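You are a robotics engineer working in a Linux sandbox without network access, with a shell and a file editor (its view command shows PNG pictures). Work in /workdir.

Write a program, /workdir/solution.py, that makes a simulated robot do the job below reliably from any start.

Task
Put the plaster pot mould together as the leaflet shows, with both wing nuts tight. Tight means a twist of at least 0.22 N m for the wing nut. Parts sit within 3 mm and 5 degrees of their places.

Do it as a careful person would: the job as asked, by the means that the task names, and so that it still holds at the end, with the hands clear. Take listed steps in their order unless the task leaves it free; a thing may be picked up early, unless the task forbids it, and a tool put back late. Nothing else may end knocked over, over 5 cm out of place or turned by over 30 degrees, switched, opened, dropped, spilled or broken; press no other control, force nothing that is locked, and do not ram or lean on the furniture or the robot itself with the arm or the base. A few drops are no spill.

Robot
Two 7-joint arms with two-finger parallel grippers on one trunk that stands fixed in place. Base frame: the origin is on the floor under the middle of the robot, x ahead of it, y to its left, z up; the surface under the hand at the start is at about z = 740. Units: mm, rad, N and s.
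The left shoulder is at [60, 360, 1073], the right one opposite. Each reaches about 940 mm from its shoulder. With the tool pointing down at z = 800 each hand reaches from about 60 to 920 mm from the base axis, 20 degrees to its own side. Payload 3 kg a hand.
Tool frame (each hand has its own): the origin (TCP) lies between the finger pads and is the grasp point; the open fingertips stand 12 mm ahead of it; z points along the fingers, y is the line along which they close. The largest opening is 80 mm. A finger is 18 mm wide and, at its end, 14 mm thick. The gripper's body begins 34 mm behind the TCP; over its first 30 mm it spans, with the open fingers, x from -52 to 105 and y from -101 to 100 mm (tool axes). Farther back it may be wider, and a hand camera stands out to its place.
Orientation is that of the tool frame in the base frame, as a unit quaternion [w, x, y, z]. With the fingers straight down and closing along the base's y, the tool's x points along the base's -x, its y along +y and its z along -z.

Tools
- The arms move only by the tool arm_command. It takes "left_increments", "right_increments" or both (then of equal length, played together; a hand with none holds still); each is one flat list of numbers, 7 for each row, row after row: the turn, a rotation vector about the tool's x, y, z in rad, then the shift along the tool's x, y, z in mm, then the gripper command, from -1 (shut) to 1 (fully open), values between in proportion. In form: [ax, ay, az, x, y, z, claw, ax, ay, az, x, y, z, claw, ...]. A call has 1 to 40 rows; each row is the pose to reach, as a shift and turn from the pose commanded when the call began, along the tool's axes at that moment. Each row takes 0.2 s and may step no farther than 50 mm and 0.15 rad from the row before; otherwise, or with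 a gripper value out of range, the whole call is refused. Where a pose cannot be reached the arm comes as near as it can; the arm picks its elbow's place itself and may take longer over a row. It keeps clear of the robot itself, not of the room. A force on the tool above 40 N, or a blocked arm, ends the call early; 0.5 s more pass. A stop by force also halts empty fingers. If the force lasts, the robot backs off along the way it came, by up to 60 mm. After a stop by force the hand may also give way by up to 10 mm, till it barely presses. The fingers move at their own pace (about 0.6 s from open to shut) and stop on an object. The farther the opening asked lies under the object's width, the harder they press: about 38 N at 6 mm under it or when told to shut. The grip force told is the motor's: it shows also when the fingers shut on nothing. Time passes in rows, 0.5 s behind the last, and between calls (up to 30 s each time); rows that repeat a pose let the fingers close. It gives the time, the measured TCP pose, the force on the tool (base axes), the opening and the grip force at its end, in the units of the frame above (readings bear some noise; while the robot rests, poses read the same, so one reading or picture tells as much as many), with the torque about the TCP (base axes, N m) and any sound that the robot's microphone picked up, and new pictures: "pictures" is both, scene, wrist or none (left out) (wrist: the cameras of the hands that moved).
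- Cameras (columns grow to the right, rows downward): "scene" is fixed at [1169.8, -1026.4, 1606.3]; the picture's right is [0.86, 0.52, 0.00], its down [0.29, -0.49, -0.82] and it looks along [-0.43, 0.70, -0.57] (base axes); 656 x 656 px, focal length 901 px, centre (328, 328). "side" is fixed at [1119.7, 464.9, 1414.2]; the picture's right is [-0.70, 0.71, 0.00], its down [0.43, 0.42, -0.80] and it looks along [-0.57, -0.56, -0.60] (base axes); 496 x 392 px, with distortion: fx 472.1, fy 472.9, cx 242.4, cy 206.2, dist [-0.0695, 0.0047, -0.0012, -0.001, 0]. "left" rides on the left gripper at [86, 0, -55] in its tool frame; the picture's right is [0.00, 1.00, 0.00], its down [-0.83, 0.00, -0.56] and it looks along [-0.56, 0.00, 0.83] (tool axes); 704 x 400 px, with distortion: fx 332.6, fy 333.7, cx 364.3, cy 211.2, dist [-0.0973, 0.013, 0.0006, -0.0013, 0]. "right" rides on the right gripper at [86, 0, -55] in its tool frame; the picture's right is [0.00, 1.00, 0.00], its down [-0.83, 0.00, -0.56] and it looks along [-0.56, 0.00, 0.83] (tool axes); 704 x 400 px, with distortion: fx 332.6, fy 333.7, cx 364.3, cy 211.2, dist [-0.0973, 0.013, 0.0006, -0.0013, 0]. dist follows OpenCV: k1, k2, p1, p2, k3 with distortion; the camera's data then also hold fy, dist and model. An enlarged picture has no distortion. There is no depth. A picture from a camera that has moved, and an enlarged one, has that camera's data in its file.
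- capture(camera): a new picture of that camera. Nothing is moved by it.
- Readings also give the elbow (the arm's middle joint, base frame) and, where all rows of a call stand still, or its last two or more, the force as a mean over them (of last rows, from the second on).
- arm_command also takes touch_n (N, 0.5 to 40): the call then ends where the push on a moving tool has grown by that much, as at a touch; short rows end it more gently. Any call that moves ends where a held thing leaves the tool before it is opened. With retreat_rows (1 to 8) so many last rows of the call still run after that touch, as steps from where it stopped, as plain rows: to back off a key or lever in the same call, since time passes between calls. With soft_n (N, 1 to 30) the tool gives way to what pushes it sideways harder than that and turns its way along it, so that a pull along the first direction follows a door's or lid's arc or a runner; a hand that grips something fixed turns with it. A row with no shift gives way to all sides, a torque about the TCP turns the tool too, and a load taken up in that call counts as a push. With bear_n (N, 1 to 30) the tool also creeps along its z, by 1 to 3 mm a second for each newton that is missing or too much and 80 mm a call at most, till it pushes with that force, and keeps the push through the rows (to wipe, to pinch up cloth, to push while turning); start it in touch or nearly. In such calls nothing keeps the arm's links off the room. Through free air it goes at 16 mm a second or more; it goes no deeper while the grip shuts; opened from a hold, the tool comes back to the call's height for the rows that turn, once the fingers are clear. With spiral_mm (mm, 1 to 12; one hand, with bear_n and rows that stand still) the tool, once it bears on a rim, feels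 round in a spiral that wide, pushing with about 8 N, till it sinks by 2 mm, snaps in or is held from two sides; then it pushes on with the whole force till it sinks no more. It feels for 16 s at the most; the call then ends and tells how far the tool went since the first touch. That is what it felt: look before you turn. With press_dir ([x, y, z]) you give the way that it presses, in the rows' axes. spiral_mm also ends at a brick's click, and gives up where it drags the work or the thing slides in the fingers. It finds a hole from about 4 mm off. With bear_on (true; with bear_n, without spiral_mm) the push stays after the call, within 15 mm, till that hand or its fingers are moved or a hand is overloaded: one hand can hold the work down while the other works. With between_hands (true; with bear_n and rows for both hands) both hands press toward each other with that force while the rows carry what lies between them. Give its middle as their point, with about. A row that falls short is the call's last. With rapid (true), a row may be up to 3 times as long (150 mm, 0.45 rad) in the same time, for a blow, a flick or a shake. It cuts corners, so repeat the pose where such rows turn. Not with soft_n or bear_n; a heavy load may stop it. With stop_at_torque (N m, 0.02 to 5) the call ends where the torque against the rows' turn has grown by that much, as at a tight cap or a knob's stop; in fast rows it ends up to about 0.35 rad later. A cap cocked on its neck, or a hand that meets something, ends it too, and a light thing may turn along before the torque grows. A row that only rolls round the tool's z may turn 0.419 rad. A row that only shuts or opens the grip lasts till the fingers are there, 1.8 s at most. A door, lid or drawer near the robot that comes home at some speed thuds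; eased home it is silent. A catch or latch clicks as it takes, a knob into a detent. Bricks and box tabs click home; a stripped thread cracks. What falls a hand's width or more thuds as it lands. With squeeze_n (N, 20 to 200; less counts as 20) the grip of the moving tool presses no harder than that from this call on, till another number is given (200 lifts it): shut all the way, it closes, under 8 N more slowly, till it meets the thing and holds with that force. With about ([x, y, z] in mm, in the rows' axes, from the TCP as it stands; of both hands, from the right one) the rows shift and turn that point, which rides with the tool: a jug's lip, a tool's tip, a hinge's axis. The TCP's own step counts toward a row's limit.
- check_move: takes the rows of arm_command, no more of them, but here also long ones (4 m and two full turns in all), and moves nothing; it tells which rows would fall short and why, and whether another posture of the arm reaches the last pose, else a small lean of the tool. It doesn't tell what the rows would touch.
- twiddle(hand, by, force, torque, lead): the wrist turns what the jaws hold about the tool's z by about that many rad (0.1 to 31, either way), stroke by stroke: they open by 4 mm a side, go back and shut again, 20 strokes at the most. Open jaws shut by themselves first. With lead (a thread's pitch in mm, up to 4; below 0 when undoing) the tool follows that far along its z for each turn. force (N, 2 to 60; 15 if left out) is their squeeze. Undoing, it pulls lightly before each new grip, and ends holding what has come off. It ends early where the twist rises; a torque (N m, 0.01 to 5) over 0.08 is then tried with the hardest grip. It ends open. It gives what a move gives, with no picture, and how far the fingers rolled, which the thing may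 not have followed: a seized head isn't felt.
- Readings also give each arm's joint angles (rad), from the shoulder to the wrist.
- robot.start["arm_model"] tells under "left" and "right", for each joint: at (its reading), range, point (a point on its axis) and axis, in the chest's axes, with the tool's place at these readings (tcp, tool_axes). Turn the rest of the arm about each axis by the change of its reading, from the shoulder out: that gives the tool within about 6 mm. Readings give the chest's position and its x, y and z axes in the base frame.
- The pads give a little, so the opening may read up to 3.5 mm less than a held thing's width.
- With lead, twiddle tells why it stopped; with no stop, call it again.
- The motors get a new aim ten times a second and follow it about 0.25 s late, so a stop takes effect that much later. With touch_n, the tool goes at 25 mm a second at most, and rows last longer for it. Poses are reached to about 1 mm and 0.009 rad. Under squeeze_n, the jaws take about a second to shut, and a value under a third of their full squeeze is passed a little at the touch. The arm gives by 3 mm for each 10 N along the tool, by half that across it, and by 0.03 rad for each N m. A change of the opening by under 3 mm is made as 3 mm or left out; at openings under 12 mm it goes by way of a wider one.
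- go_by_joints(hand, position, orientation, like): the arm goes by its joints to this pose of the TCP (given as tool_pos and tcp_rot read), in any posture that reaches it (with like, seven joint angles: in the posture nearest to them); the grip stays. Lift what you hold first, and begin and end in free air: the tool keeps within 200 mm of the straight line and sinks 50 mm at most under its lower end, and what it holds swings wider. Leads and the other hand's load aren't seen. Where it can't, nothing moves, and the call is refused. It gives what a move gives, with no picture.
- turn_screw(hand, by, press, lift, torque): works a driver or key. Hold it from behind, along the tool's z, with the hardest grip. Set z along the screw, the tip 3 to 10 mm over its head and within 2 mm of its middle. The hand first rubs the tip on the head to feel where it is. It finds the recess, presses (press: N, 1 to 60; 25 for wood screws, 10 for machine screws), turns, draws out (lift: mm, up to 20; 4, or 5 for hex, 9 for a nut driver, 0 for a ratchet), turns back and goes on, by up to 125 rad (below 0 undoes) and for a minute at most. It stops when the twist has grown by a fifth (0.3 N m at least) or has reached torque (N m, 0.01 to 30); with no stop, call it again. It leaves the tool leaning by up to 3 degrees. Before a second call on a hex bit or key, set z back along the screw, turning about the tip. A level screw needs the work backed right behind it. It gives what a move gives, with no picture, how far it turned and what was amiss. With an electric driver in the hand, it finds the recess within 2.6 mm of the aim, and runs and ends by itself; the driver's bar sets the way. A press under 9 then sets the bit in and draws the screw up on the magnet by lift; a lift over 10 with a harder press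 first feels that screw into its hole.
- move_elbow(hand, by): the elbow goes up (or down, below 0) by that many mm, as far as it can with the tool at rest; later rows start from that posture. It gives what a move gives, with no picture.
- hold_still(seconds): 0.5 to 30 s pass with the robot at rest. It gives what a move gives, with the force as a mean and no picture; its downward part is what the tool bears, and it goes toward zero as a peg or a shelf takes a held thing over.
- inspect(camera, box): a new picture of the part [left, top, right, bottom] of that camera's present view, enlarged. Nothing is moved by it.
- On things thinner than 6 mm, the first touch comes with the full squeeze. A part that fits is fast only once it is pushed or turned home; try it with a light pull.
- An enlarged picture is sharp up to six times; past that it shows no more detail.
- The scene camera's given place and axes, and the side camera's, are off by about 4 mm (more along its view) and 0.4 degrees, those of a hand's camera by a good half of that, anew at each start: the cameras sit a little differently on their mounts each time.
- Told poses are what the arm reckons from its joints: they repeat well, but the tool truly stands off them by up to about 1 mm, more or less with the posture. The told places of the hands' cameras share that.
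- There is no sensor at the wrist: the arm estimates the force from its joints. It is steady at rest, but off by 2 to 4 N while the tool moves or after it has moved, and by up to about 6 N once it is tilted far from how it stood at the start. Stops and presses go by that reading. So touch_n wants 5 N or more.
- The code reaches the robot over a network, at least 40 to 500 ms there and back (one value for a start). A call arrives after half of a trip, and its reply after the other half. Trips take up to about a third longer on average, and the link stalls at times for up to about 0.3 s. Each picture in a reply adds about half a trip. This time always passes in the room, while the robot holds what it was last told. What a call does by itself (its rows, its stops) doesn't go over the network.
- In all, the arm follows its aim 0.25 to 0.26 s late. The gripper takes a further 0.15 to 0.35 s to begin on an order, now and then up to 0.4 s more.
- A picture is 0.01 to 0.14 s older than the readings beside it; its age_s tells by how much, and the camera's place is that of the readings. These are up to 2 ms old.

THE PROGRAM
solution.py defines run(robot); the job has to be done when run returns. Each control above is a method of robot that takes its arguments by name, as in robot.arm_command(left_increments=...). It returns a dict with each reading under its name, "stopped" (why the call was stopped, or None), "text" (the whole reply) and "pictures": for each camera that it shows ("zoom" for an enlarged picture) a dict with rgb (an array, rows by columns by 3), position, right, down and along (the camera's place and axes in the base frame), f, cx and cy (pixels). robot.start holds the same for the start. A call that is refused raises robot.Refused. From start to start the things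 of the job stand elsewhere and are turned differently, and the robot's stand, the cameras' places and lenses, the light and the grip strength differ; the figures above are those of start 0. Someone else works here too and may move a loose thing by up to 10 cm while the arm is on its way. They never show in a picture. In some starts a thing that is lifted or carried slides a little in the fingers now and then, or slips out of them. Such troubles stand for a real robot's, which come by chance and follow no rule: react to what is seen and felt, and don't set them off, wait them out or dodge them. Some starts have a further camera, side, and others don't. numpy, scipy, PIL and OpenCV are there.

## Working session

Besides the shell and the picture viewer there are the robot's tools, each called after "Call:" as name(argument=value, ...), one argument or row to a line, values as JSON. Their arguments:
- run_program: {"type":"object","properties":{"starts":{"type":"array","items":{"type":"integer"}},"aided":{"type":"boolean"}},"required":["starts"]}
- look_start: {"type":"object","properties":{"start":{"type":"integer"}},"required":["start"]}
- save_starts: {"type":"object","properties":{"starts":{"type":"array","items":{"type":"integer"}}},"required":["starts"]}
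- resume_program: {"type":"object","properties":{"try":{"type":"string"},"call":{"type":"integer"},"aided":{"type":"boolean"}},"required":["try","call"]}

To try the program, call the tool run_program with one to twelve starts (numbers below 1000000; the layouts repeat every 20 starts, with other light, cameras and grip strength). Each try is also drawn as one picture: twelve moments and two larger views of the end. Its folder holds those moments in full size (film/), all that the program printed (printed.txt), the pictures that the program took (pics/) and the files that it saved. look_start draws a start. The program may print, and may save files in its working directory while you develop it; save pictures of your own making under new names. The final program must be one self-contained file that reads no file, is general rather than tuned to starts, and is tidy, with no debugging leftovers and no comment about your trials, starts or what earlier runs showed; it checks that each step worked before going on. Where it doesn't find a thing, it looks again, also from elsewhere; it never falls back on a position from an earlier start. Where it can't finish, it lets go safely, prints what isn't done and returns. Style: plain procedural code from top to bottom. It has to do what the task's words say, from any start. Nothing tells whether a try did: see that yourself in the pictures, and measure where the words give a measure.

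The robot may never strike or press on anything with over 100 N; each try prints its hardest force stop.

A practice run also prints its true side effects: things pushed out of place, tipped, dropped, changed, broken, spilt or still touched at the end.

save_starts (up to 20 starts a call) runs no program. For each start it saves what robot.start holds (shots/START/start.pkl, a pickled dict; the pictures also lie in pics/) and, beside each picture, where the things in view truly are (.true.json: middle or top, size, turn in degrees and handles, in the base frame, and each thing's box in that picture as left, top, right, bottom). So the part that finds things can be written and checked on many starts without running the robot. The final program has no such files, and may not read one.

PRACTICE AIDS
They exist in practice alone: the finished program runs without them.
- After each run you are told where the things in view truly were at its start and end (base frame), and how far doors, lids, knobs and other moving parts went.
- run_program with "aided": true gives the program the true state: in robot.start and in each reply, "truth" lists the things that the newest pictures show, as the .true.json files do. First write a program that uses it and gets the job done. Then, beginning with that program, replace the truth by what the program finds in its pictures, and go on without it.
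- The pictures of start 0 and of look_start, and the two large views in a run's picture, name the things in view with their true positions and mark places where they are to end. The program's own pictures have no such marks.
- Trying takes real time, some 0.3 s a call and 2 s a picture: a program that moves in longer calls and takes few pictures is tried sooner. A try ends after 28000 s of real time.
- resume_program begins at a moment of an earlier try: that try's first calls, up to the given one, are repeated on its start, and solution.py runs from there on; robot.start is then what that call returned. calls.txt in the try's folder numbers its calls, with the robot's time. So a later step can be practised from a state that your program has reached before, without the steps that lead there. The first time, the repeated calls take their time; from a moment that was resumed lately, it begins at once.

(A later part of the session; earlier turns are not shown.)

Call:
run_program(
  starts=[0,1,2,3,6,7,8,10,12,13],
  aided=true,
)

```text
start 0: the program ran to its end; ended at 410 s after 194 calls; force stops 0; side effects: none; picture: runs/026_start0/film.png
truly, at the start (base frame, mm): mould base middle [640.0, -78.0, 794.0], turned -5.0 degrees; plaster foot piece middle [593.0, -438.0, 763.0], turned -101.0 degrees; drain pin middle [487.0, -309.0, 764.0], turned 93.0 degrees; plaster side piece middle [476.0, -396.0, 774.0], turned 59.0 degrees; drain pin middle [549.0, -211.0, 746.0], turned 6.0 degrees; plaster side piece middle [760.0, 119.0, 754.0], turned 94.0 degrees; pouring plate middle [515.0, 160.0, 767.0], turned 90.0 degrees; wing nut middle [609.0, 124.0, 760.0], turned -103.0 degrees; wing nut middle [593.0, 232.0, 760.0], turned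 133.0 degrees; ware board middle [601.0, -340.0, 752.0], turned 95.0 degrees; ware board middle [590.0, 160.0, 750.0], turned 90.0 degrees; leaflet middle [344.0, -80.0, 873.0], turned 90.0 degrees; tea towel middle [617.0, 454.0, 758.0], its own corners [[624.0, 441.0, 741.0], [670.0, 546.0, 745.0], [661.0, 539.0, 754.0], [509.0, 378.0, 741.0]], 30% lying open
truly, at the end (base frame, mm): mould base middle [640.0, -78.0, 794.0], turned -5.0 degrees; plaster foot piece middle [640.0, -77.0, 774.0], turned 175.0 degrees; drain pin middle [487.0, -309.0, 764.0], turned 93.0 degrees; plaster side piece middle [476.0, -396.0, 774.0], turned 59.0 degrees; drain pin middle [549.0, -211.0, 746.0], turned 6.0 degrees; plaster side piece middle [760.0, 119.0, 754.0], turned 94.0 degrees; pouring plate middle [515.0, 160.0, 767.0], turned 90.0 degrees; wing nut middle [609.0, 124.0, 760.0], turned -103.0 degrees; wing nut middle [593.0, 232.0, 760.0], turned 133.0 degrees; tea towel middle [617.0, 454.0, 758.0], its own corners [[624.0, 441.0, 741.0], [670.0, 546.0, 745.0], [661.0, 539.0, 754.0], [509.0, 378.0, 741.0]], 30% lying open; ware board middle [601.0, -340.0, 752.0], turned 95.0 degrees; leaflet middle [421.0, 830.0, 873.0], turned 90.0 degrees
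truly, parts that move: pink mailer left inner wall turns from 90 (shut) to 0 (open) degrees: 0 at the start, 0 to 0 on the way, 0 at the end; pink mailer left lid wing turns from 90 (shut) to 0 (open) degrees: 0 at the start, 0 to 0 on the way, 0 at the end; pink mailer left wall top turns from 90 (shut) to 0 (open) degrees: 0 at the start, 0 to 0 on the way, 0 at the end; pink mailer left back ear turns from 90 (shut) to 0 (open) degrees: 0 at the start, 0 to 0 on the way, 0 at the end; pink mailer left outer wall turns from 90 (shut) to 0 (open) degrees: -0 at the start, -0 to -0 on the way, -0 at the end
Stopped, because the pin is nowhere to be seen. Not done: pin, pin, side, side, plate, nut, nut, tightening.

start 1: the program ran to its end; ended at 786 s after 400 calls; force stops 0; side effects: none; picture: runs/026_start1/film.png
truly, at the start (base frame, mm): mould base middle [630.0, 0.0, 794.0], turned 89.0 degrees; plaster foot piece middle [594.0, -240.0, 763.0], turned 89.0 degrees; drain pin middle [637.0, -361.0, 755.0], turned -99.0 degrees; plaster side piece middle [488.0, -269.0, 775.0], turned -100.0 degrees; drain pin middle [714.0, -332.0, 755.0], turned 25.0 degrees; plaster side piece middle [611.0, 288.0, 775.0], turned 98.0 degrees; pouring plate middle [531.0, 277.0, 767.0], turned 98.0 degrees; wing nut middle [674.0, 215.0, 760.0], turned -156.0 degrees; wing nut middle [667.0, 275.0, 760.0], turned -109.0 degrees; ware board middle [606.0, 288.0, 750.0], turned 98.0 degrees; leaflet middle [316.0, -41.0, 873.0], turned 91.0 degrees; ware board middle [589.0, -240.0, 752.0], turned 89.0 degrees; tea towel middle [617.0, 554.0, 758.0], its own corners [[624.0, 540.0, 741.0], [670.0, 646.0, 745.0], [662.0, 639.0, 754.0], [509.0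, 478.0, 741.0]], 30% lying open
truly, at the end (base frame, mm): mould base middle [629.0, 1.0, 794.0], turned 87.0 degrees; plaster foot piece middle [629.0, 0.0, 774.0], turned 87.0 degrees; drain pin middle [628.0, -24.0, 785.0], turned -35.0 degrees; plaster side piece middle [644.0, 0.0, 808.0], turned -93.0 degrees; drain pin middle [630.0, 24.0, 785.0], turned 76.0 degrees; plaster side piece middle [615.0, 1.0, 808.0], turned 87.0 degrees; pouring plate middle [629.0, 1.0, 834.0], turned 87.0 degrees; wing nut middle [633.0, 81.0, 851.0], turned -154.0 degrees; wing nut middle [626.0, -79.0, 851.0], turned 7.0 degrees; tea towel middle [617.0, 554.0, 758.0], its own corners [[624.0, 540.0, 741.0], [670.0, 646.0, 745.0], [662.0, 639.0, 754.0], [509.0, 478.0, 741.0]], 30% lying open; ware board middle [606.0, 288.0, 750.0], turned 98.0 degrees; ware board middle [589.0, -240.0, 752.0], turned 89.0 degrees
The mould is put together and both wing nuts are tight.

start 2: the program ran to its end; ended at 1311 s after 598 calls; force stops 0; side effects: none; picture: runs/026_start2/film.png
truly, at the start (base frame, mm): mould base middle [631.0, 170.0, 794.0], turned 14.0 degrees; plaster foot piece middle [698.0, 391.0, 763.0], turned -88.0 degrees; drain pin middle [571.0, 296.0, 746.0], turned 80.0 degrees; plaster side piece middle [825.0, 478.0, 774.0], turned -115.0 degrees; drain pin middle [654.0, 472.0, 764.0], turned 62.0 degrees; plaster side piece middle [673.0, -47.0, 775.0], turned 53.0 degrees; pouring plate middle [774.0, -108.0, 767.0], turned -92.0 degrees; wing nut middle [620.0, -237.0, 748.0], turned 0.0 degrees; wing nut middle [554.0, -113.0, 748.0], turned 86.0 degrees; ware board middle [699.0, -105.0, 750.0], turned -92.0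 degrees; tea towel middle [683.0, -404.0, 758.0], its own corners [[676.0, -390.0, 741.0], [630.0, -496.0, 745.0], [639.0, -489.0, 754.0], [791.0, -328.0, 741.0]], 30% lying open; ware board middle [703.0, 392.0, 752.0], turned -88.0 degrees
truly, at the end (base frame, mm): mould base middle [633.0, 173.0, 794.0], turned 12.0 degrees; plaster foot piece middle [632.0, 173.0, 774.0], turned -168.0 degrees; drain pin middle [655.0, 177.0, 785.0], turned 90.0 degrees; plaster side piece middle [629.0, 187.0, 808.0], turned 11.0 degrees; drain pin middle [608.0, 167.0, 785.0], turned 62.0 degrees; plaster side piece middle [635.0, 158.0, 808.0], turned -169.0 degrees; pouring plate middle [632.0, 173.0, 834.0], turned -169.0 degrees; wing nut middle [711.0, 189.0, 851.0], turned 24.0 degrees; wing nut middle [554.0, 157.0, 851.0], turned -171.0 degrees; pink mailer left inner wall middle [460.0, -593.0, 741.0], turned to 0.0 degrees (shut 90.0, open 0.0); pink mailer left wall top middle [460.0, -628.0, 741.0], turned to 0.0 degrees (shut 90.0, open 0.0); pink mailer left outer wall middle [460.0, -664.0, 741.0], turned to -0.0 degrees (shut 90.0, open 0.0); pink mailer left back ear middle [545.0, -676.0, 741.0], turned to 0.0 degrees (shut 90.0, open 0.0); pink mailer left front ear middle [375.0, -676.0, 741.0], turned to -0.0 degrees (shut 90.0, open 0.0); tea towel middle [683.0, -404.0, 758.0], its own corners [[676.0, -390.0, 741.0], [630.0, -496.0, 745.0], [639.0, -489.0, 754.0], [791.0, -328.0, 741.0]], 30% lying open; ware board middle [702.0, 390.0, 752.0], turned -87.0 degrees
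truly, parts that move: pink mailer left inner wall turns from 90 (shut) to 0 (open) degrees: 0 at the start, 0 to 0 on the way, 0 at the end; pink mailer left wall top turns from 90 (shut) to 0 (open) degrees: 0 at the start, 0 to 0 on the way, 0 at the end; pink mailer left outer wall turns from 90 (shut) to 0 (open) degrees: -0 at the start, -0 to -0 on the way, -0 at the end; pink mailer left front ear turns from 90 (shut) to 0 (open) degrees: -0 at the start, -0 to -0 on the way, -0 at the end; pink mailer left lid wing turns from 90 (shut) to 0 (open) degrees: 0 at the start, 0 to 0 on the way, 0 at the end; pink mailer left back ear turns from 90 (shut) to 0 (open) degrees: 0 at the start, 0 to 0 on the way, 0 at the end
Trying again: the foot slipped out of the fingers.
Trying again: the fingers missed the nut.
Trying again: the fingers missed the nut.
Trying again: the nut is no longer where it was.
The mould is put together and both wing nuts are tight.

start 3: the program ran to its end; ended at 1009 s after 485 calls; force stops 0; side effects: none; picture: runs/026_start3/film.png
truly, at the start (base frame, mm): mould base middle [643.0, 30.0, 794.0], turned 20.0 degrees; plaster foot piece middle [657.0, 287.0, 763.0], turned -87.0 degrees; drain pin middle [646.0, 416.0, 746.0], turned -170.0 degrees; plaster side piece middle [536.0, 207.0, 774.0], turned 125.0 degrees; drain pin middle [717.0, 196.0, 764.0], turned -127.0 degrees; plaster side piece middle [612.0, -189.0, 775.0], turned 47.0 degrees; pouring plate middle [722.0, -222.0, 767.0], turned -91.0 degrees; wing nut middle [532.0, -240.0, 760.0], turned 169.0 degrees; wing nut middle [573.0, -353.0, 748.0], turned -179.0 degrees; ware board middle [647.0, -221.0, 750.0], turned -91.0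 degrees; ware board middle [662.0, 287.0, 752.0], turned -87.0 degrees; tea towel middle [633.0, -504.0, 758.0], its own corners [[626.0, -490.0, 741.0], [580.0, -596.0, 745.0], [589.0, -589.0, 754.0], [742.0, -428.0, 741.0]], 30% lying open
truly, at the end (base frame, mm): mould base middle [643.0, 30.0, 794.0], turned 20.0 degrees; plaster foot piece middle [643.0, 30.0, 774.0], turned 20.0 degrees; drain pin middle [666.0, 39.0, 785.0], turned -82.0 degrees; plaster side piece middle [638.0, 44.0, 808.0], turned 20.0 degrees; drain pin middle [621.0, 22.0, 785.0], turned -82.0 degrees; plaster side piece middle [648.0, 17.0, 808.0], turned -160.0 degrees; pouring plate middle [643.0, 31.0, 834.0], turned -160.0 degrees; wing nut middle [568.0, 3.0, 851.0], turned 20.0 degrees; wing nut middle [718.0, 58.0, 851.0], turned -25.0 degrees; tea towel middle [633.0, -504.0, 758.0], its own corners [[626.0, -490.0, 741.0], [580.0, -596.0, 745.0], [589.0, -589.0, 754.0], [742.0, -428.0, 741.0]], 30% lying open; pink mailer left inner wall middle [410.0, -693.0, 741.0], turned to 0.0 degrees (shut 90.0, open 0.0); pink mailer left wall top middle [410.0, -728.0, 741.0], turned to 0.0 degrees (shut 90.0, open 0.0); pink mailer left outer wall middle [410.0, -764.0, 741.0], turned to -0.0 degrees (shut 90.0, open 0.0); pink mailer left back ear middle [495.0, -776.0, 741.0], turned to 0.0 degrees (shut 90.0, open 0.0); ware board middle [663.0, 287.0, 752.0], turned -87.0 degrees
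truly, parts that move: pink mailer left inner wall turns from 90 (shut) to 0 (open) degrees: 0 at the start, 0 to 0 on the way, 0 at the end; pink mailer left wall top turns from 90 (shut) to 0 (open) degrees: 0 at the start, 0 to 0 on the way, 0 at the end; pink mailer left outer wall turns from 90 (shut) to 0 (open) degrees: -0 at the start, -0 to -0 on the way, -0 at the end; pink mailer left back ear turns from 90 (shut) to 0 (open) degrees: 0 at the start, 0 to 0 on the way, 0 at the end; pink mailer left lid wing turns from 90 (shut) to 0 (open) degrees: 0 at the start, 0 to 0 on the way, 0 at the end
Trying again: the fingers missed the nut.
The mould is put together and both wing nuts are tight.

start 6: the program ran to its end; ended at 648 s after 347 calls; force stops 0; side effects: none; picture: runs/026_start6/film.png
truly, at the start (base frame, mm): mould base middle [649.0, 134.0, 794.0], turned 14.0 degrees; plaster foot piece middle [704.0, 404.0, 763.0], turned -87.0 degrees; drain pin middle [586.0, 487.0, 764.0], turned -14.0 degrees; plaster side piece middle [790.0, 348.0, 775.0], turned -104.0 degrees; drain pin middle [787.0, 507.0, 764.0], turned 12.0 degrees; plaster side piece middle [598.0, -133.0, 775.0], turned 5.0 degrees; pouring plate middle [785.0, -110.0, 767.0], turned -90.0 degrees; wing nut middle [565.0, -206.0, 748.0], turned -91.0 degrees; wing nut middle [640.0, -214.0, 760.0], turned -132.0 degrees; ware board middle [710.0, -110.0, 750.0], turned -90.0 degrees; ware board middle [709.0, 404.0, 752.0], turned -87.0 degrees; tea towel middle [683.0, -404.0, 758.0], its own corners [[676.0, -391.0, 741.0], [630.0, -496.0, 745.0], [639.0, -489.0, 754.0], [791.0, -328.0, 741.0]], 30% lying open
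truly, at the end (base frame, mm): mould base middle [644.0, 135.0, 794.0], turned 11.0 degrees; plaster foot piece middle [644.0, 135.0, 774.0], turned 11.0 degrees; drain pin middle [667.0, 140.0, 785.0], turned -89.0 degrees; plaster side piece middle [647.0, 121.0, 808.0], turned -169.0 degrees; drain pin middle [620.0, 131.0, 785.0], turned 20.0 degrees; plaster side piece middle [641.0, 150.0, 808.0], turned 11.0 degrees; pouring plate middle [644.0, 136.0, 834.0], turned -169.0 degrees; wing nut middle [565.0, -206.0, 748.0], turned -91.0 degrees; wing nut middle [565.0, 119.0, 855.0], turned -34.0 degrees; pink mailer left inner wall middle [460.0, -593.0, 741.0], turned to 0.0 degrees (shut 90.0, open 0.0); pink mailer left wall top middle [460.0, -628.0, 741.0], turned to 0.0 degrees (shut 90.0, open 0.0); pink mailer left outer wall middle [460.0, -664.0, 741.0], turned to -0.0 degrees (shut 90.0, open 0.0); pink mailer left back ear middle [545.0, -676.0, 741.0], turned to 0.0 degrees (shut 90.0, open 0.0); pink mailer left front ear middle [374.0, -676.0, 741.0], turned to -0.0 degrees (shut 90.0, open 0.0); tea towel middle [683.0, -404.0, 758.0], its own corners [[676.0, -391.0, 741.0], [630.0, -496.0, 745.0], [639.0, -489.0, 754.0], [791.0, -328.0, 741.0]], 30% lying open; pink mailer left lid wing middle [631.0, -684.0, 741.0], turned to 0.0 degrees (shut 90.0, open 0.0)
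truly, parts that move: pink mailer left inner wall turns from 90 (shut) to 0 (open) degrees: 0 at the start, 0 to 0 on the way, 0 at the end; pink mailer left wall top turns from 90 (shut) to 0 (open) degrees: 0 at the start, 0 to 0 on the way, 0 at the end; pink mailer left outer wall turns from 90 (shut) to 0 (open) degrees: -0 at the start, -0 to -0 on the way, -0 at the end; pink mailer left back ear turns from 90 (shut) to 0 (open) degrees: 0 at the start, 0 to 0 on the way, 0 at the end; pink mailer left front ear turns from 90 (shut) to 0 (open) degrees: -0 at the start, -0 to -0 on the way, -0 at the end; pink mailer left lid wing turns from 90 (shut) to 0 (open) degrees: 0 at the start, 0 to 0 on the way, 0 at the end; pink mailer tuck flap turns from 90 (shut) to 0 (open) degrees: -0 at the start, -0 to -0 on the way, -0 at the end; pink mailer lid turns from 90 (shut) to 0 (open) degrees: -0 at the start, -0 to -0 on the way, -0 at the end
Trying again: a wing nut isn't to be seen on its stud.
Stopped, because the nut is nowhere to be seen. Not done: nut, nut, tightening.

start 7: the program ran to its end; ended at 875 s after 437 calls; force stops 0; side effects: none; picture: runs/026_start7/film.png
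truly, at the start (base frame, mm): mould base middle [668.0, 85.0, 794.0], turned -21.0 degrees; plaster foot piece middle [705.0, 356.0, 763.0], turned -87.0 degrees; drain pin middle [622.0, 413.0, 764.0], turned -29.0 degrees; plaster side piece middle [785.0, 360.0, 775.0], turned 93.0 degrees; drain pin middle [791.0, 457.0, 764.0], turned -145.0 degrees; plaster side piece middle [679.0, -115.0, 775.0], turned -46.0 degrees; pouring plate middle [785.0, -160.0, 767.0], turned -90.0 degrees; wing nut middle [638.0, -268.0, 760.0], turned 136.0 degrees; wing nut middle [559.0, -150.0, 747.0], turned 71.0 degrees; ware board middle [710.0, -160.0, 750.0], turned -90.0 degrees
truly, at the end (base frame, mm): mould base middle [666.0, 86.0, 794.0], turned -21.0 degrees; plaster foot piece middle [666.0, 87.0, 774.0], turned -21.0 degrees; drain pin middle [689.0, 78.0, 785.0], turned -119.0 degrees; plaster side piece middle [661.0, 73.0, 808.0], turned 159.0 degrees; drain pin middle [644.0, 95.0, 785.0], turned -153.0 degrees; plaster side piece middle [672.0, 100.0, 808.0], turned -21.0 degrees; pouring plate middle [666.0, 87.0, 834.0], turned -21.0 degrees; wing nut middle [592.0, 115.0, 851.0], turned -166.0 degrees; wing nut middle [741.0, 57.0, 851.0], turned -7.0 degrees; pink mailer left inner wall middle [460.0, -643.0, 741.0], turned to 0.0 degrees (shut 90.0, open 0.0); pink mailer left wall top middle [460.0, -678.0, 741.0], turned to 0.0 degrees (shut 90.0, open 0.0); tea towel middle [683.0, -454.0, 758.0], its own corners [[676.0, -440.0, 741.0], [630.0, -546.0, 745.0], [639.0, -539.0, 754.0], [792.0, -378.0, 741.0]], 30% lying open; pink mailer left outer wall middle [460.0, -714.0, 741.0], turned to -0.0 degrees (shut 90.0, open 0.0); pink mailer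 left back ear middle [545.0, -726.0, 741.0], turned to 0.0 degrees (shut 90.0, open 0.0); pink mailer left front ear middle [375.0, -726.0, 741.0], turned to -0.0 degrees (shut 90.0, open 0.0); ware board middle [710.0, 356.0, 752.0], turned -87.0 degrees
truly, parts that move: pink mailer left inner wall turns from 90 (shut) to 0 (open) degrees: 0 at the start, 0 to 0 on the way, 0 at the end; pink mailer left outer wall turns from 90 (shut) to 0 (open) degrees: -0 at the start, -0 to -0 on the way, -0 at the end; pink mailer left back ear turns from 90 (shut) to 0 (open) degrees: 0 at the start, 0 to 0 on the way, 0 at the end; pink mailer left front ear turns from 90 (shut) to 0 (open) degrees: -0 at the start, -0 to -0 on the way, -0 at the end; pink mailer left lid wing turns from 90 (shut) to 0 (open) degrees: 0 at the start, 0 to 0 on the way, 0 at the end; pink mailer left wall top turns from 90 (shut) to 0 (open) degrees: 0 at the start, 0 to 0 on the way, 0 at the end
The mould is put together and both wing nuts are tight.

start 8: the program ran to its end; ended at 864 s after 445 calls; force stops 0; side effects: none; picture: runs/026_start8/film.png
truly, at the start (base frame, mm): mould base middle [741.0, 43.0, 794.0], turned -161.0 degrees; plaster foot piece middle [748.0, 308.0, 763.0], turned -88.0 degrees; drain pin middle [640.0, 236.0, 764.0], turned -131.0 degrees; plaster side piece middle [828.0, 311.0, 775.0], turned 92.0 degrees; drain pin middle [627.0, 336.0, 755.0], turned 165.0 degrees; plaster side piece middle [706.0, -145.0, 775.0], turned 86.0 degrees; pouring plate middle [823.0, -215.0, 767.0], turned -94.0 degrees; wing nut middle [648.0, -133.0, 760.0], turned -17.0 degrees; wing nut middle [654.0, -301.0, 760.0], turned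 -111.0 degrees; ware board middle [749.0, -210.0, 750.0], turned -94.0 degrees; tea towel middle [733.0, -504.0, 758.0], its own corners [[726.0, -490.0, 741.0], [680.0, -596.0, 745.0], [689.0, -589.0, 754.0], [842.0, -428.0, 741.0]], 30% lying open; ware board middle [753.0, 308.0, 752.0], turned -88.0 degrees
truly, at the end (base frame, mm): mould base middle [701.0, 31.0, 794.0], turned -161.0 degrees; plaster foot piece middle [701.0, 31.0, 774.0], turned 19.0 degrees; drain pin middle [727.0, 43.0, 792.0], turned -153.0 degrees; plaster side piece middle [707.0, 17.0, 808.0], turned -161.0 degrees; drain pin middle [679.0, 23.0, 785.0], turned -168.0 degrees; plaster side piece middle [697.0, 45.0, 808.0], turned 19.0 degrees; pouring plate middle [702.0, 31.0, 834.0], turned -161.0 degrees; wing nut middle [626.0, 5.0, 851.0], turned -161.0 degrees; wing nut middle [777.0, 57.0, 851.0], turned 0.0 degrees; pink mailer left inner wall middle [510.0, -693.0, 741.0], turned to 0.0 degrees (shut 90.0, open 0.0); pink mailer left wall top middle [510.0, -728.0, 741.0], turned to 0.0 degrees (shut 90.0, open 0.0); tea towel middle [733.0, -504.0, 758.0], its own corners [[726.0, -490.0, 741.0], [680.0, -596.0, 745.0], [689.0, -589.0, 754.0], [842.0, -428.0, 741.0]], 30% lying open; pink mailer left outer wall middle [510.0, -764.0, 741.0], turned to -0.0 degrees (shut 90.0, open 0.0); pink mailer left front ear middle [425.0, -776.0, 741.0], turned to -0.0 degrees (shut 90.0, open 0.0)
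truly, parts that move: pink mailer left inner wall turns from 90 (shut) to 0 (open) degrees: 0 at the start, 0 to 0 on the way, 0 at the end; pink mailer left wall top turns from 90 (shut) to 0 (open) degrees: 0 at the start, 0 to 0 on the way, 0 at the end; pink mailer left outer wall turns from 90 (shut) to 0 (open) degrees: -0 at the start, -0 to -0 on the way, -0 at the end; pink mailer left front ear turns from 90 (shut) to 0 (open) degrees: -0 at the start, -0 to -0 on the way, -0 at the end
The mould is put together and both wing nuts are tight.

start 10: the program ran to its end; ended at 1084 s after 521 calls; force stops 0; side effects: none; picture: runs/026_start10/film.png
truly, at the start (base frame, mm): mould base middle [707.0, 32.0, 794.0], turned -5.0 degrees; plaster foot piece middle [835.0, 356.0, 761.0], turned -101.0 degrees; drain pin middle [735.0, 396.0, 755.0], turned 166.0 degrees; plaster side piece middle [796.0, 187.0, 775.0], turned -82.0 degrees; drain pin middle [690.0, 373.0, 764.0], turned -51.0 degrees; plaster side piece middle [701.0, -224.0, 775.0], turned -88.0 degrees; pouring plate middle [781.0, -222.0, 767.0], turned -88.0 degrees; wing nut middle [624.0, -217.0, 760.0], turned 4.0 degrees; wing nut middle [665.0, -307.0, 760.0], turned 98.0 degrees; ware board middle [703.0, 291.0, 752.0], turned -93.0 degrees; ware board middle [706.0, -224.0, 750.0], turned -88.0 degrees
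truly, at the end (base frame, mm): mould base middle [679.0, 31.0, 794.0], turned -9.0 degrees; plaster foot piece middle [679.0, 32.0, 774.0], turned -9.0 degrees; drain pin middle [655.0, 36.0, 785.0], turned -97.0 degrees; plaster side piece middle [681.0, 46.0, 808.0], turned -9.0 degrees; drain pin middle [702.0, 28.0, 785.0], turned -93.0 degrees; plaster side piece middle [676.0, 17.0, 808.0], turned 171.0 degrees; pouring plate middle [678.0, 32.0, 834.0], turned 171.0 degrees; wing nut middle [600.0, 44.0, 851.0], turned -159.0 degrees; wing nut middle [758.0, 19.0, 851.0], turned 125.0 degrees; tea towel middle [683.0, -504.0, 758.0], its own corners [[676.0, -491.0, 741.0], [630.0, -596.0, 745.0], [639.0, -589.0, 754.0], [791.0, -428.0, 741.0]], 30% lying open; pink mailer left inner wall middle [460.0, -693.0, 741.0], turned to 0.0 degrees (shut 90.0, open 0.0); pink mailer left wall top middle [460.0, -728.0, 741.0], turned to 0.0 degrees (shut 90.0, open 0.0); pink mailer left outer wall middle [460.0, -764.0, 741.0], turned to -0.0 degrees (shut 90.0, open 0.0)
truly, parts that move: pink mailer left inner wall turns from 90 (shut) to 0 (open) degrees: 0 at the start, 0 to 0 on the way, 0 at the end; pink mailer left wall top turns from 90 (shut) to 0 (open) degrees: 0 at the start, 0 to 0 on the way, 0 at the end; pink mailer left outer wall turns from 90 (shut) to 0 (open) degrees: -0 at the start, -0 to -0 on the way, -0 at the end
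Trying again: the fingers missed the foot.
Trying again: the nut slipped out of the fingers.
Trying again: a wing nut isn't to be seen on its stud.
The mould is put together and both wing nuts are tight.

start 12: the program ran to its end; ended at 1245 s after 581 calls; force stops 0; side effects: none; picture: runs/026_start12/film.png
truly, at the start (base frame, mm): mould base middle [656.0, -3.0, 794.0], turned -75.0 degrees; plaster foot piece middle [658.0, 259.0, 763.0], turned -89.0 degrees; drain pin middle [549.0, 173.0, 764.0], turned -78.0 degrees; plaster side piece middle [687.0, 356.0, 775.0], turned -8.0 degrees; drain pin middle [767.0, 171.0, 764.0], turned 137.0 degrees; plaster side piece middle [577.0, -267.0, 775.0], turned -28.0 degrees; pouring plate middle [735.0, -260.0, 767.0], turned -90.0 degrees; wing nut middle [628.0, -389.0, 748.0], turned -11.0 degrees; wing nut middle [547.0, -357.0, 760.0], turned -112.0 degrees; ware board middle [660.0, -260.0, 750.0], turned -90.0 degrees; ware board middle [663.0, 259.0, 752.0], turned -89.0 degrees; tea towel middle [633.0, -554.0, 758.0], its own corners [[626.0, -540.0, 741.0], [580.0, -646.0, 745.0], [589.0, -639.0, 754.0], [742.0, -478.0, 741.0]], 30% lying open; leaflet middle [919.0, 77.0, 873.0], turned -90.0 degrees
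truly, at the end (base frame, mm): mould base middle [657.0, 5.0, 794.0], turned -80.0 degrees; plaster foot piece middle [657.0, 5.0, 774.0], turned -80.0 degrees; drain pin middle [661.0, -18.0, 785.0], turned -50.0 degrees; plaster side piece middle [672.0, 8.0, 808.0], turned -81.0 degrees; drain pin middle [658.0, 31.0, 792.0], turned 132.0 degrees; plaster side piece middle [643.0, 3.0, 808.0], turned 100.0 degrees; pouring plate middle [657.0, 6.0, 834.0], turned -81.0 degrees; wing nut middle [644.0, 84.0, 851.0], turned 132.0 degrees; wing nut middle [671.0, -74.0, 851.0], turned -13.0 degrees; tea towel middle [633.0, -554.0, 758.0], its own corners [[626.0, -540.0, 741.0], [580.0, -646.0, 745.0], [589.0, -639.0, 754.0], [742.0, -478.0, 741.0]], 30% lying open; pink mailer left inner wall middle [410.0, -743.0, 741.0], turned to 0.0 degrees (shut 90.0, open 0.0)
truly, parts that move: pink mailer left inner wall turns from 90 (shut) to 0 (open) degrees: 0 at the start, 0 to 0 on the way, 0 at the end; pink mailer left wall top turns from 90 (shut) to 0 (open) degrees: 0 at the start, 0 to 0 on the way, 0 at the end; pink mailer left back ear turns from 90 (shut) to 0 (open) degrees: 0 at the start, 0 to 0 on the way, 0 at the end; pink mailer left outer wall turns from 90 (shut) to 0 (open) degrees: -0 at the start, -0 to -0 on the way, -0 at the end
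Trying again: the mould is no longer where it was.
The mould is put together and both wing nuts are tight.

start 13: the program ran to its end; ended at 873 s after 385 calls; force stops 0; side effects: none; picture: runs/026_start13/film.png
truly, at the start (base frame, mm): mould base middle [600.0, -9.0, 794.0], turned -15.0 degrees; plaster foot piece middle [536.0, -168.0, 763.0], turned -177.0 degrees; drain pin middle [676.0, -172.0, 764.0], turned -122.0 degrees; plaster side piece middle [489.0, -288.0, 775.0], turned 44.0 degrees; drain pin middle [567.0, -304.0, 764.0], turned -146.0 degrees; plaster side piece middle [606.0, 379.0, 774.0], turned 107.0 degrees; pouring plate middle [515.0, 260.0, 767.0], turned 90.0 degrees; wing nut middle [457.0, 327.0, 754.0], turned 96.0 degrees; wing nut middle [646.0, 250.0, 760.0], turned 16.0 degrees; leaflet middle [342.0, 53.0, 873.0], turned 93.0 degrees; ware board middle [590.0, 260.0, 750.0], turned 90.0 degrees; ware board middle [590.0, -250.0, 752.0], turned 90.0 degrees
truly, at the end (base frame, mm): mould base middle [601.0, -9.0, 794.0], turned -15.0 degrees; plaster foot piece middle [601.0, -9.0, 774.0], turned 165.0 degrees; drain pin middle [624.0, -15.0, 785.0], turned 31.0 degrees; plaster side piece middle [605.0, 5.0, 808.0], turned -15.0 degrees; drain pin middle [578.0, -3.0, 785.0], turned -122.0 degrees; plaster side piece middle [597.0, -23.0, 808.0], turned 165.0 degrees; pouring plate middle [601.0, -9.0, 834.0], turned 165.0 degrees; wing nut middle [534.0, 279.0, 763.0], turned 107.0 degrees; wing nut middle [523.0, 11.0, 852.0], turned -94.0 degrees; tea towel middle [617.0, 554.0, 758.0], its own corners [[624.0, 540.0, 741.0], [670.0, 646.0, 745.0], [662.0, 639.0, 754.0],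 [509.0, 478.0, 741.0]], 30% lying open; ware board middle [590.0, 260.0, 750.0], turned 90.0 degrees; ware board middle [590.0, -250.0, 752.0], turned 90.0 degrees
truly, parts that move: pink mailer left inner wall turns from 90 (shut) to 0 (open) degrees: 0 at the start, 0 to 0 on the way, 0 at the end
Trying again: the pin slipped out of the fingers.
Trying again: the nut slipped out of the fingers.
Stopped, because the nut is nowhere to be seen. Not done: nut, tightening.
```

```bash
cd /workdir; cat > lg.sh <<'E'
#!/bin/bash
# lg.sh run start
grep -v "survey\|calibrate" runs/$1_start$2/log.txt | sed 's/ all \[.*//' | cut -c1-${3:-150}
E
chmod +x lg.sh; for n in 8 12; do echo == $n; grep "TRUE" runs/026_start$n/log.txt | grep -v "base\|foot\|plate" | cut -c1-100 | head -20; done; ./lg.sh 026 0 | tail -22
```

```text
== 8
   TRUE t171 pin+1 (680.0, 24.0, 871.0, 0) rel [ 22.8  -0.9 131.4]
   TRUE t176 pin+1 (679.0, 22.0, 803.0, 2) rel [24.   0.5 63.4]
   TRUE t185 pin+1 (678.0, 23.0, 785.0, 0) rel [24.8 -0.4 45.5]
   TRUE t211 pin-1 (724.0, 39.0, 868.0, 1) rel [-23.6  -0.1 129.1]
   TRUE t216 pin-1 (725.0, 40.0, 804.0, 0) rel [-25.3  -0.3  64.7]
   TRUE t225 pin-1 (724.0, 40.0, 785.0, 0) rel [-24.6  -0.7  45.4]
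   TRUE t263 side-1 (696.0, 48.0, 881.0, 0) rel [ -0.2 -17.9 142.2]
   TRUE t267 side-1 (696.0, 48.0, 823.0, 0) rel [  0.1 -17.2  83.2]
   TRUE t275 side-1 (697.0, 45.0, 808.0, 0) rel [ -0.  -14.   68.4]
   TRUE t306 side+1 (707.0, 15.0, 884.0, 1) rel [  0.4  17.7 144.2]
   TRUE t309 side+1 (708.0, 14.0, 822.0, 0) rel [ 0.  17.9 82.7]
   TRUE t324 side+1 (707.0, 18.0, 808.0, 0) rel [-0.3 13.9 68.9]
   TRUE t404 nut+1 (625.0, 4.0, 892.0, 0) rel [ 81.1  -0.6 152.3]
   TRUE t407 nut+1 (625.0, 3.0, 867.0, 1) rel [ 80.9   0.1 127.6]
   TRUE t418 pin-1 (724.0, 38.0, 785.0, 0) rel [-23.9   1.5  45.4]
   TRUE t418 pin+1 (683.0, 25.0, 792.0, 23) rel [19.  -0.4 52.5]
   TRUE t418 nut+1 (626.0, 3.0, 858.0, 0) rel [ 79.9   0.5 118.7]
   TRUE t427 side+1 (706.0, 16.0, 808.0, 0) rel [ 0.6 15.7 68.5]
   TRUE t451 pin-1 (726.0, 43.0, 792.0, 25) rel [-27.9  -2.7  52.6]
   TRUE t451 pin+1 (679.0, 21.0, 785.0, 0) rel [23.8  1.8 45.6]
== 12
   TRUE t204 pin-1 (650.0, 21.0, 870.0, 0) rel [-24.   -0.5 131.2]
   TRUE t207 pin-1 (649.0, 22.0, 804.0, 0) rel [-25.2  -0.6  64.5]
   TRUE t219 pin-1 (650.0, 21.0, 785.0, 0) rel [-24.1  -0.3  46. ]
   TRUE t274 pin+1 (663.0, -26.0, 870.0, 2) rel [ 25.    0.7 131.3]
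   TRUE t277 pin+1 (661.0, -25.0, 804.0, 0) rel [23.6 -1.3 64.4]
   TRUE t290 pin+1 (662.0, -25.0, 785.0, 0) rel [23.8 -0.4 45.9]
   TRUE t333 side-1 (639.0, -7.0, 882.0, 0) rel [  0.5 -17.7 142.8]
   TRUE t337 side-1 (638.0, -7.0, 823.0, 0) rel [ -0.1 -18.5  83.2]
   TRUE t348 side-1 (642.0, -6.0, 808.0, 0) rel [ -0.5 -14.4  68.6]
   TRUE t388 side+1 (672.0, 0.0, 883.0, 1) rel [  1.2  15.9 143.7]
   TRUE t394 side+1 (674.0, 2.0, 822.0, 0) rel [ 0.6 17.9 82.8]
   TRUE t408 side+1 (671.0, 1.0, 808.0, 0) rel [ 1.  14.5 69.2]
   TRUE t501 nut+1 (677.0, -80.0, 893.0, 0) rel [ 79.6  -0.6 153.5]
   TRUE t504 nut+1 (677.0, -80.0, 867.0, 0) rel [ 79.8  -0.2 127.8]
   TRUE t515 nut+1 (677.0, -80.0, 858.0, 0) rel [ 79.9  -0.1 118.8]
   TRUE t555 pin-1 (655.0, 22.0, 792.0, 25) rel [-24.8   4.1  52.6]
   TRUE t582 pin+1 (663.0, -27.0, 785.0, 0) rel [24.5  0.1 45.7]
   TRUE t609 pin+1 (661.0, -24.0, 785.0, 0) rel [20.5 -1.2 45.8]
   TRUE t609 side+1 (670.0, 3.0, 808.0, 0) rel [-3.2 14.5 68.9]
   TRUE t609 pin-1 (654.0, 25.0, 792.0, 26) rel [-28.6   4.8  52.9]
52 t271 candidate pin [ 488.95 -331.05 755.22] yaw -76.6 lean 90.5 merit 0.56
53 t316 candidate pin [ 486.07 -307.24 749.11] yaw -69.8 lean 0.5 merit 1.14
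54 t327 close pin [ 486.59 -309.15 748.67] yaw 31.8 lean 1.0 merit 1.39 shown 0.25
55 t327 candidate pin [ 486.37 -305.18 778.67] yaw 55.3 lean 178.3 merit 0.93
56 t336 close pin [ 486.94 -309.32 748.33] yaw -42.7 lean 0.8 merit 1.42 shown 0.3
57 t336 candidate pin [ 486.64 -324.68 753.83] yaw -87.6 lean 93.0 merit 0.78
58 t336 candidate pin [ 489.02 -284.39 752.91] yaw -78.4 lean 89.7 merit 0.71
59 t336 candidate pin [698.43 171.21 747.87] yaw -96.7 lean 4.3 merit 0.7
60 t336 candidate pin [514.55 339.86 757.39] yaw -172.9 lean 93.9 merit 0.63
61 t336 candidate pin [474.58 210.7 754.96] yaw -112.3 lean 90.4 merit 0.59
62 t336 candidate pin [474.86 225.92 755.23] yaw 54.1 lean 90.2 merit 0.57
63 t382 candidate pin [ 485.5 -308.81 749.62] yaw -96.9 lean 1.5 merit 1.05
64 t394 close pin [ 486.72 -308.74 748.28] yaw 138.7 lean 0.5 merit 1.43 shown 0.28
65 t394 candidate pin [ 487.04 -309.03 779.39] yaw -83.0 lean 179.8 merit 0.84
66 t403 close pin [ 486.82 -309.51 748.31] yaw -14.2 lean 1.3 merit 1.39 shown 0.29
67 t403 candidate pin [ 488.57 -284.34 755.98] yaw 24.0 lean 90.1 merit 0.66
68 t403 candidate pin [475.03 233.44 754.2 ] yaw 34.5 lean 89.5 merit 0.55
69 t403 candidate pin [535.8 342.04 740.14] yaw 83.1 lean 1.1 merit 0.54
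70 t403 candidate pin [475.21 96.58 756.1 ] yaw -42.0 lean 90.3 merit 0.53
71 t403 candidate pin [474.94 109.54 756.51] yaw -78.2 lean 89.7 merit 0.52
72 t403 candidate pin [ 661.57 -267.23 749.01] yaw 13.9 lean 1.6 merit 0.46
>>> Stopped, because the pin is nowhere to be seen. Not done: pin, pin, side, side, plate, nut, nut, tightening.
```

```bash
cd /workdir; ./lg.sh 026 8 190 | awk '/t39[0-9]|t4[0-6][0-9]/' | head -50; awk '$2>="t400" && $2<"t455" && length($2)==6' runs/026_start8/trace.txt | sed 's/ q\[[^]]*\]//' | cut -c1-220
```

```text
100 t395 gripped p [ 647.5 -132. 764.1] F [ 2.8 -0.1 1. ] Tz 0.00 gap 16.9 short 0.78 width 19.0
   TRUE t404 nut+1 (625.0, 4.0, 892.0, 0) rel [ 81.1  -0.6 152.3]
101 t404 refit nut [625.24 4.39 880.7 ] yaw -160.0 lean 1.0 q 0.68 by [-1.11 -0.27 -1.21]
102 t404 mould base [701.04 31.25 739.49] yaw -159.9 lean 0.1 q 0.8 by [-0.19 -0.31 -0.25]
   TRUE t407 nut+1 (625.0, 3.0, 867.0, 1) rel [ 80.9   0.1 127.6]
103 t407 refit nut [625.86 3.23 855.48] yaw -160.7 lean 0.4 q 0.64 by [ 0.03 0.02 -0.02]
104 t407 mould base [701.12 31.33 739.57] yaw -159.9 lean 0.2 q 0.74 by [0.08 0.09 0.09]
105 t412 touch p [626. 3.7 863.2] F [2. 0.9 1.5] Tz 0.02 gap 16.6 off [-0.14 0.09 0.73]
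106 t418 thread nut [626.43 3.69 847.49] yaw -66.3 lean 1.4 p [625.9 4.2 863.1] F [-2.5 1.7 3.7] Tz 0.16 gap 15.5 high 0.65 s None
   TRUE t418 pin-1 (724.0, 38.0, 785.0, 0) rel [-23.9   1.5  45.4]
   TRUE t418 pin+1 (683.0, 25.0, 792.0, 23) rel [19.  -0.4 52.5]
   TRUE t418 nut+1 (626.0, 3.0, 858.0, 0) rel [ 79.9   0.5 118.7]
107 t418 refit nut [626.27 4.05 846.08] yaw -42.8 lean 0.1 q 0.64 by [-0.16 0.36 -1.41]
108 t420 mould base [701.22 31.17 739.54] yaw -159.7 lean 0.2 q 0.76 by [ 0.1 -0.17 -0.03]
109 t420 nut nut [626.58 3.44 845.63] yaw -42.9 lean 0.3 q 0.67 n 5 high 6.26 off [0.52 0.35] lag -0.0
110 t427 stroke p [625.6 4. 859.4] F [-0.7 2.3 2. ] Tz 0.11 gap 17.3 turned 3.15 high 5.63 s None e [-0.47 0.91]
   TRUE t427 side+1 (706.0, 16.0, 808.0, 0) rel [ 0.6 15.7 68.5]
111 t427 mould base [700.71 31.01 739.38] yaw -159.8 lean 0.2 q 0.75 by [-0.52 -0.16 -0.16]
112 t427 nut nut [625.99 3.61 845.24] yaw 137.2 lean 0.2 q 0.61 n 5 high 5.88 off [0.27 0.53] lag 0.01
113 t436 stroke p [625.3 2.9 858.5] F [-0.6 3.3 0.8] Tz 0.09 gap 17.3 turned 3.15 high 5.25 s None e [-0.77 -0.19]
114 t443 stroke p [626.8 2.5 858.6] F [5.5 1.5 2.5] Tz 0.02 gap 17.3 turned 3.15 high 4.62 s None e [ 0.73 -0.59]
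115 t451 stroke p [626.8 2.8 859.2] F [ 1.9 -3.3 1.7] Tz 0.06 gap 16.9 turned 3.15 high 4.0 s None e [ 0.73 -0.29]
   TRUE t451 pin-1 (726.0, 43.0, 792.0, 25) rel [-27.9  -2.7  52.6]
   TRUE t451 pin+1 (679.0, 21.0, 785.0, 0) rel [23.8  1.8 45.6]
116 t451 mould base [701.68 30.6 739.47] yaw -159.9 lean 0.2 q 0.72 by [ 0.97 -0.4 0.09]
117 t451 nut nut [626.29 3.24 843.88] yaw -44.6 lean 0.2 q 0.63 n 5 high 4.24 off [-0.33 -0.3 ] lag -0.01
118 t459 stroke p [626.6 1.6 858. ] F [ 4.7 -2.5 0.7] Tz 0.14 gap 16.9 turned 3.15 high 3.61 s None e [ 0.53 -1.49]
119 t467 stroke p [626.7 2.5 858.6] F [ 3.8 -2. 2.6] Tz 0.07 gap 16.6 turned 3.15 high 2.98 s None e [ 0.63 -0.59]
226 t404.2 arm_command right n36  p[625.9   4.6 896.3] F[0.9 1.  0. ] T[-0.15  0.19 -0.01] gap16.9  
228 t406.2 arm_command right n4  p[625.3   3.1 872.3] F[ 1.5 -0.1  2.3] T[0.09 0.37 0.13] gap16.9  
229 t407.2 arm_command right n2  p[626.2   3.3 871.1] F[1.6 0.4 0. ] T[0.11 0.29 0.1 ] gap16.9  
231 t408.5 arm_command right n2  p[626.5   3.6 867.5] F[1.1 0.7 1.5] T[-0.03  0.34  0.07] gap16.9  
232 t409.4 arm_command right n2  p[626.4   3.5 867.4] F[ 1.7 -1.   1. ] T[0.22 0.35 0.1 ] gap16.9  
233 t410.9 arm_command right n4 {'touch_n': 7.0} p[626.    3.7 863.2] F[0.4 0.1 2.7] T[-0.03  0.2   0.09] gap16.6 stopped in row 4 (right hand): the force on the tool changed by as much as was asked; the commanded pose n
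234 t412.2 arm_command right n3 {'touch_n': 7.0} p[626.    3.7 863.2] F[2.  0.9 1.5] T[-0.08  0.37  0.02] gap16.6 stopped in row 3 (right hand): the force on the tool changed by as much as was asked; the commanded pose n
235 t417.6 arm_command right n24 {'bear_n': 4} p[625.9   4.2 863.1] F[-2.5  1.7  3.7] T[0.02 0.23 0.16] gap15.5  
237 t419.8 arm_command right n2  p[625.9   4.2 863.1] F[0.2 0.6 1. ] T[0.03 0.2  0.16] gap55.4  
239 t424.5 arm_command right n13  p[626.5   3.1 859.9] F[2.5 1.5 1.4] T[-0.02  0.33  0.02] gap17.3  
240 t427.2 arm_command right n8 {'bear_n': 4} p[625.6   4.  859.4] F[-0.7  2.3  2. ] T[0.1  0.31 0.11] gap17.3  
242 t429.4 arm_command right n2  p[625.6   4.  859.4] F[2.2 0.8 0.1] T[0.03 0.39 0.09] gap56.2  
243 t433.6 arm_command right n12  p[626.6   2.3 858.8] F[1.5 1.4 1.2] T[ 0.14  0.25 -0.04] gap17.3  
244 t435.7 arm_command right n8  p[625.3   2.9 858.5] F[-0.6  3.3  0.8] T[-0.05  0.38  0.09] gap17.3  
245 t437.1 arm_command right n2  p[626.3   1.8 858.4] F[ 0.2 -0.3  1.5] T[ 0.13  0.12 -0.02] gap56.2  
246 t440.9 arm_command right n12  p[626.2   3.  859.1] F[ 2.  -0.1  1.1] T[0.1  0.41 0.03] gap17.3  
247 t443.0 arm_command right n8  p[626.8   2.5 858.6] F[5.5 1.5 2.5] T[-0.1   0.42  0.02] gap17.3  
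248 t444.6 arm_command right n2  p[626.4   3.  859. ] F[ 0.2 -0.8  0.9] T[0.22 0.14 0.06] gap56.2  
249 t448.5 arm_command right n12  p[626.4   3.  859.6] F[1.4 0.6 1.2] T[-0.05  0.36  0.  ] gap16.9  
250 t450.7 arm_command right n8  p[626.8   2.8 859.2] F[ 1.9 -3.3  1.7] T[0.31 0.06 0.06] gap16.9  
252 t452.4 arm_command right n2  p[626.1   3.5 859.2] F[ 1.2 -1.   1.7] T[0.14 0.24 0.05] gap55.8  
```

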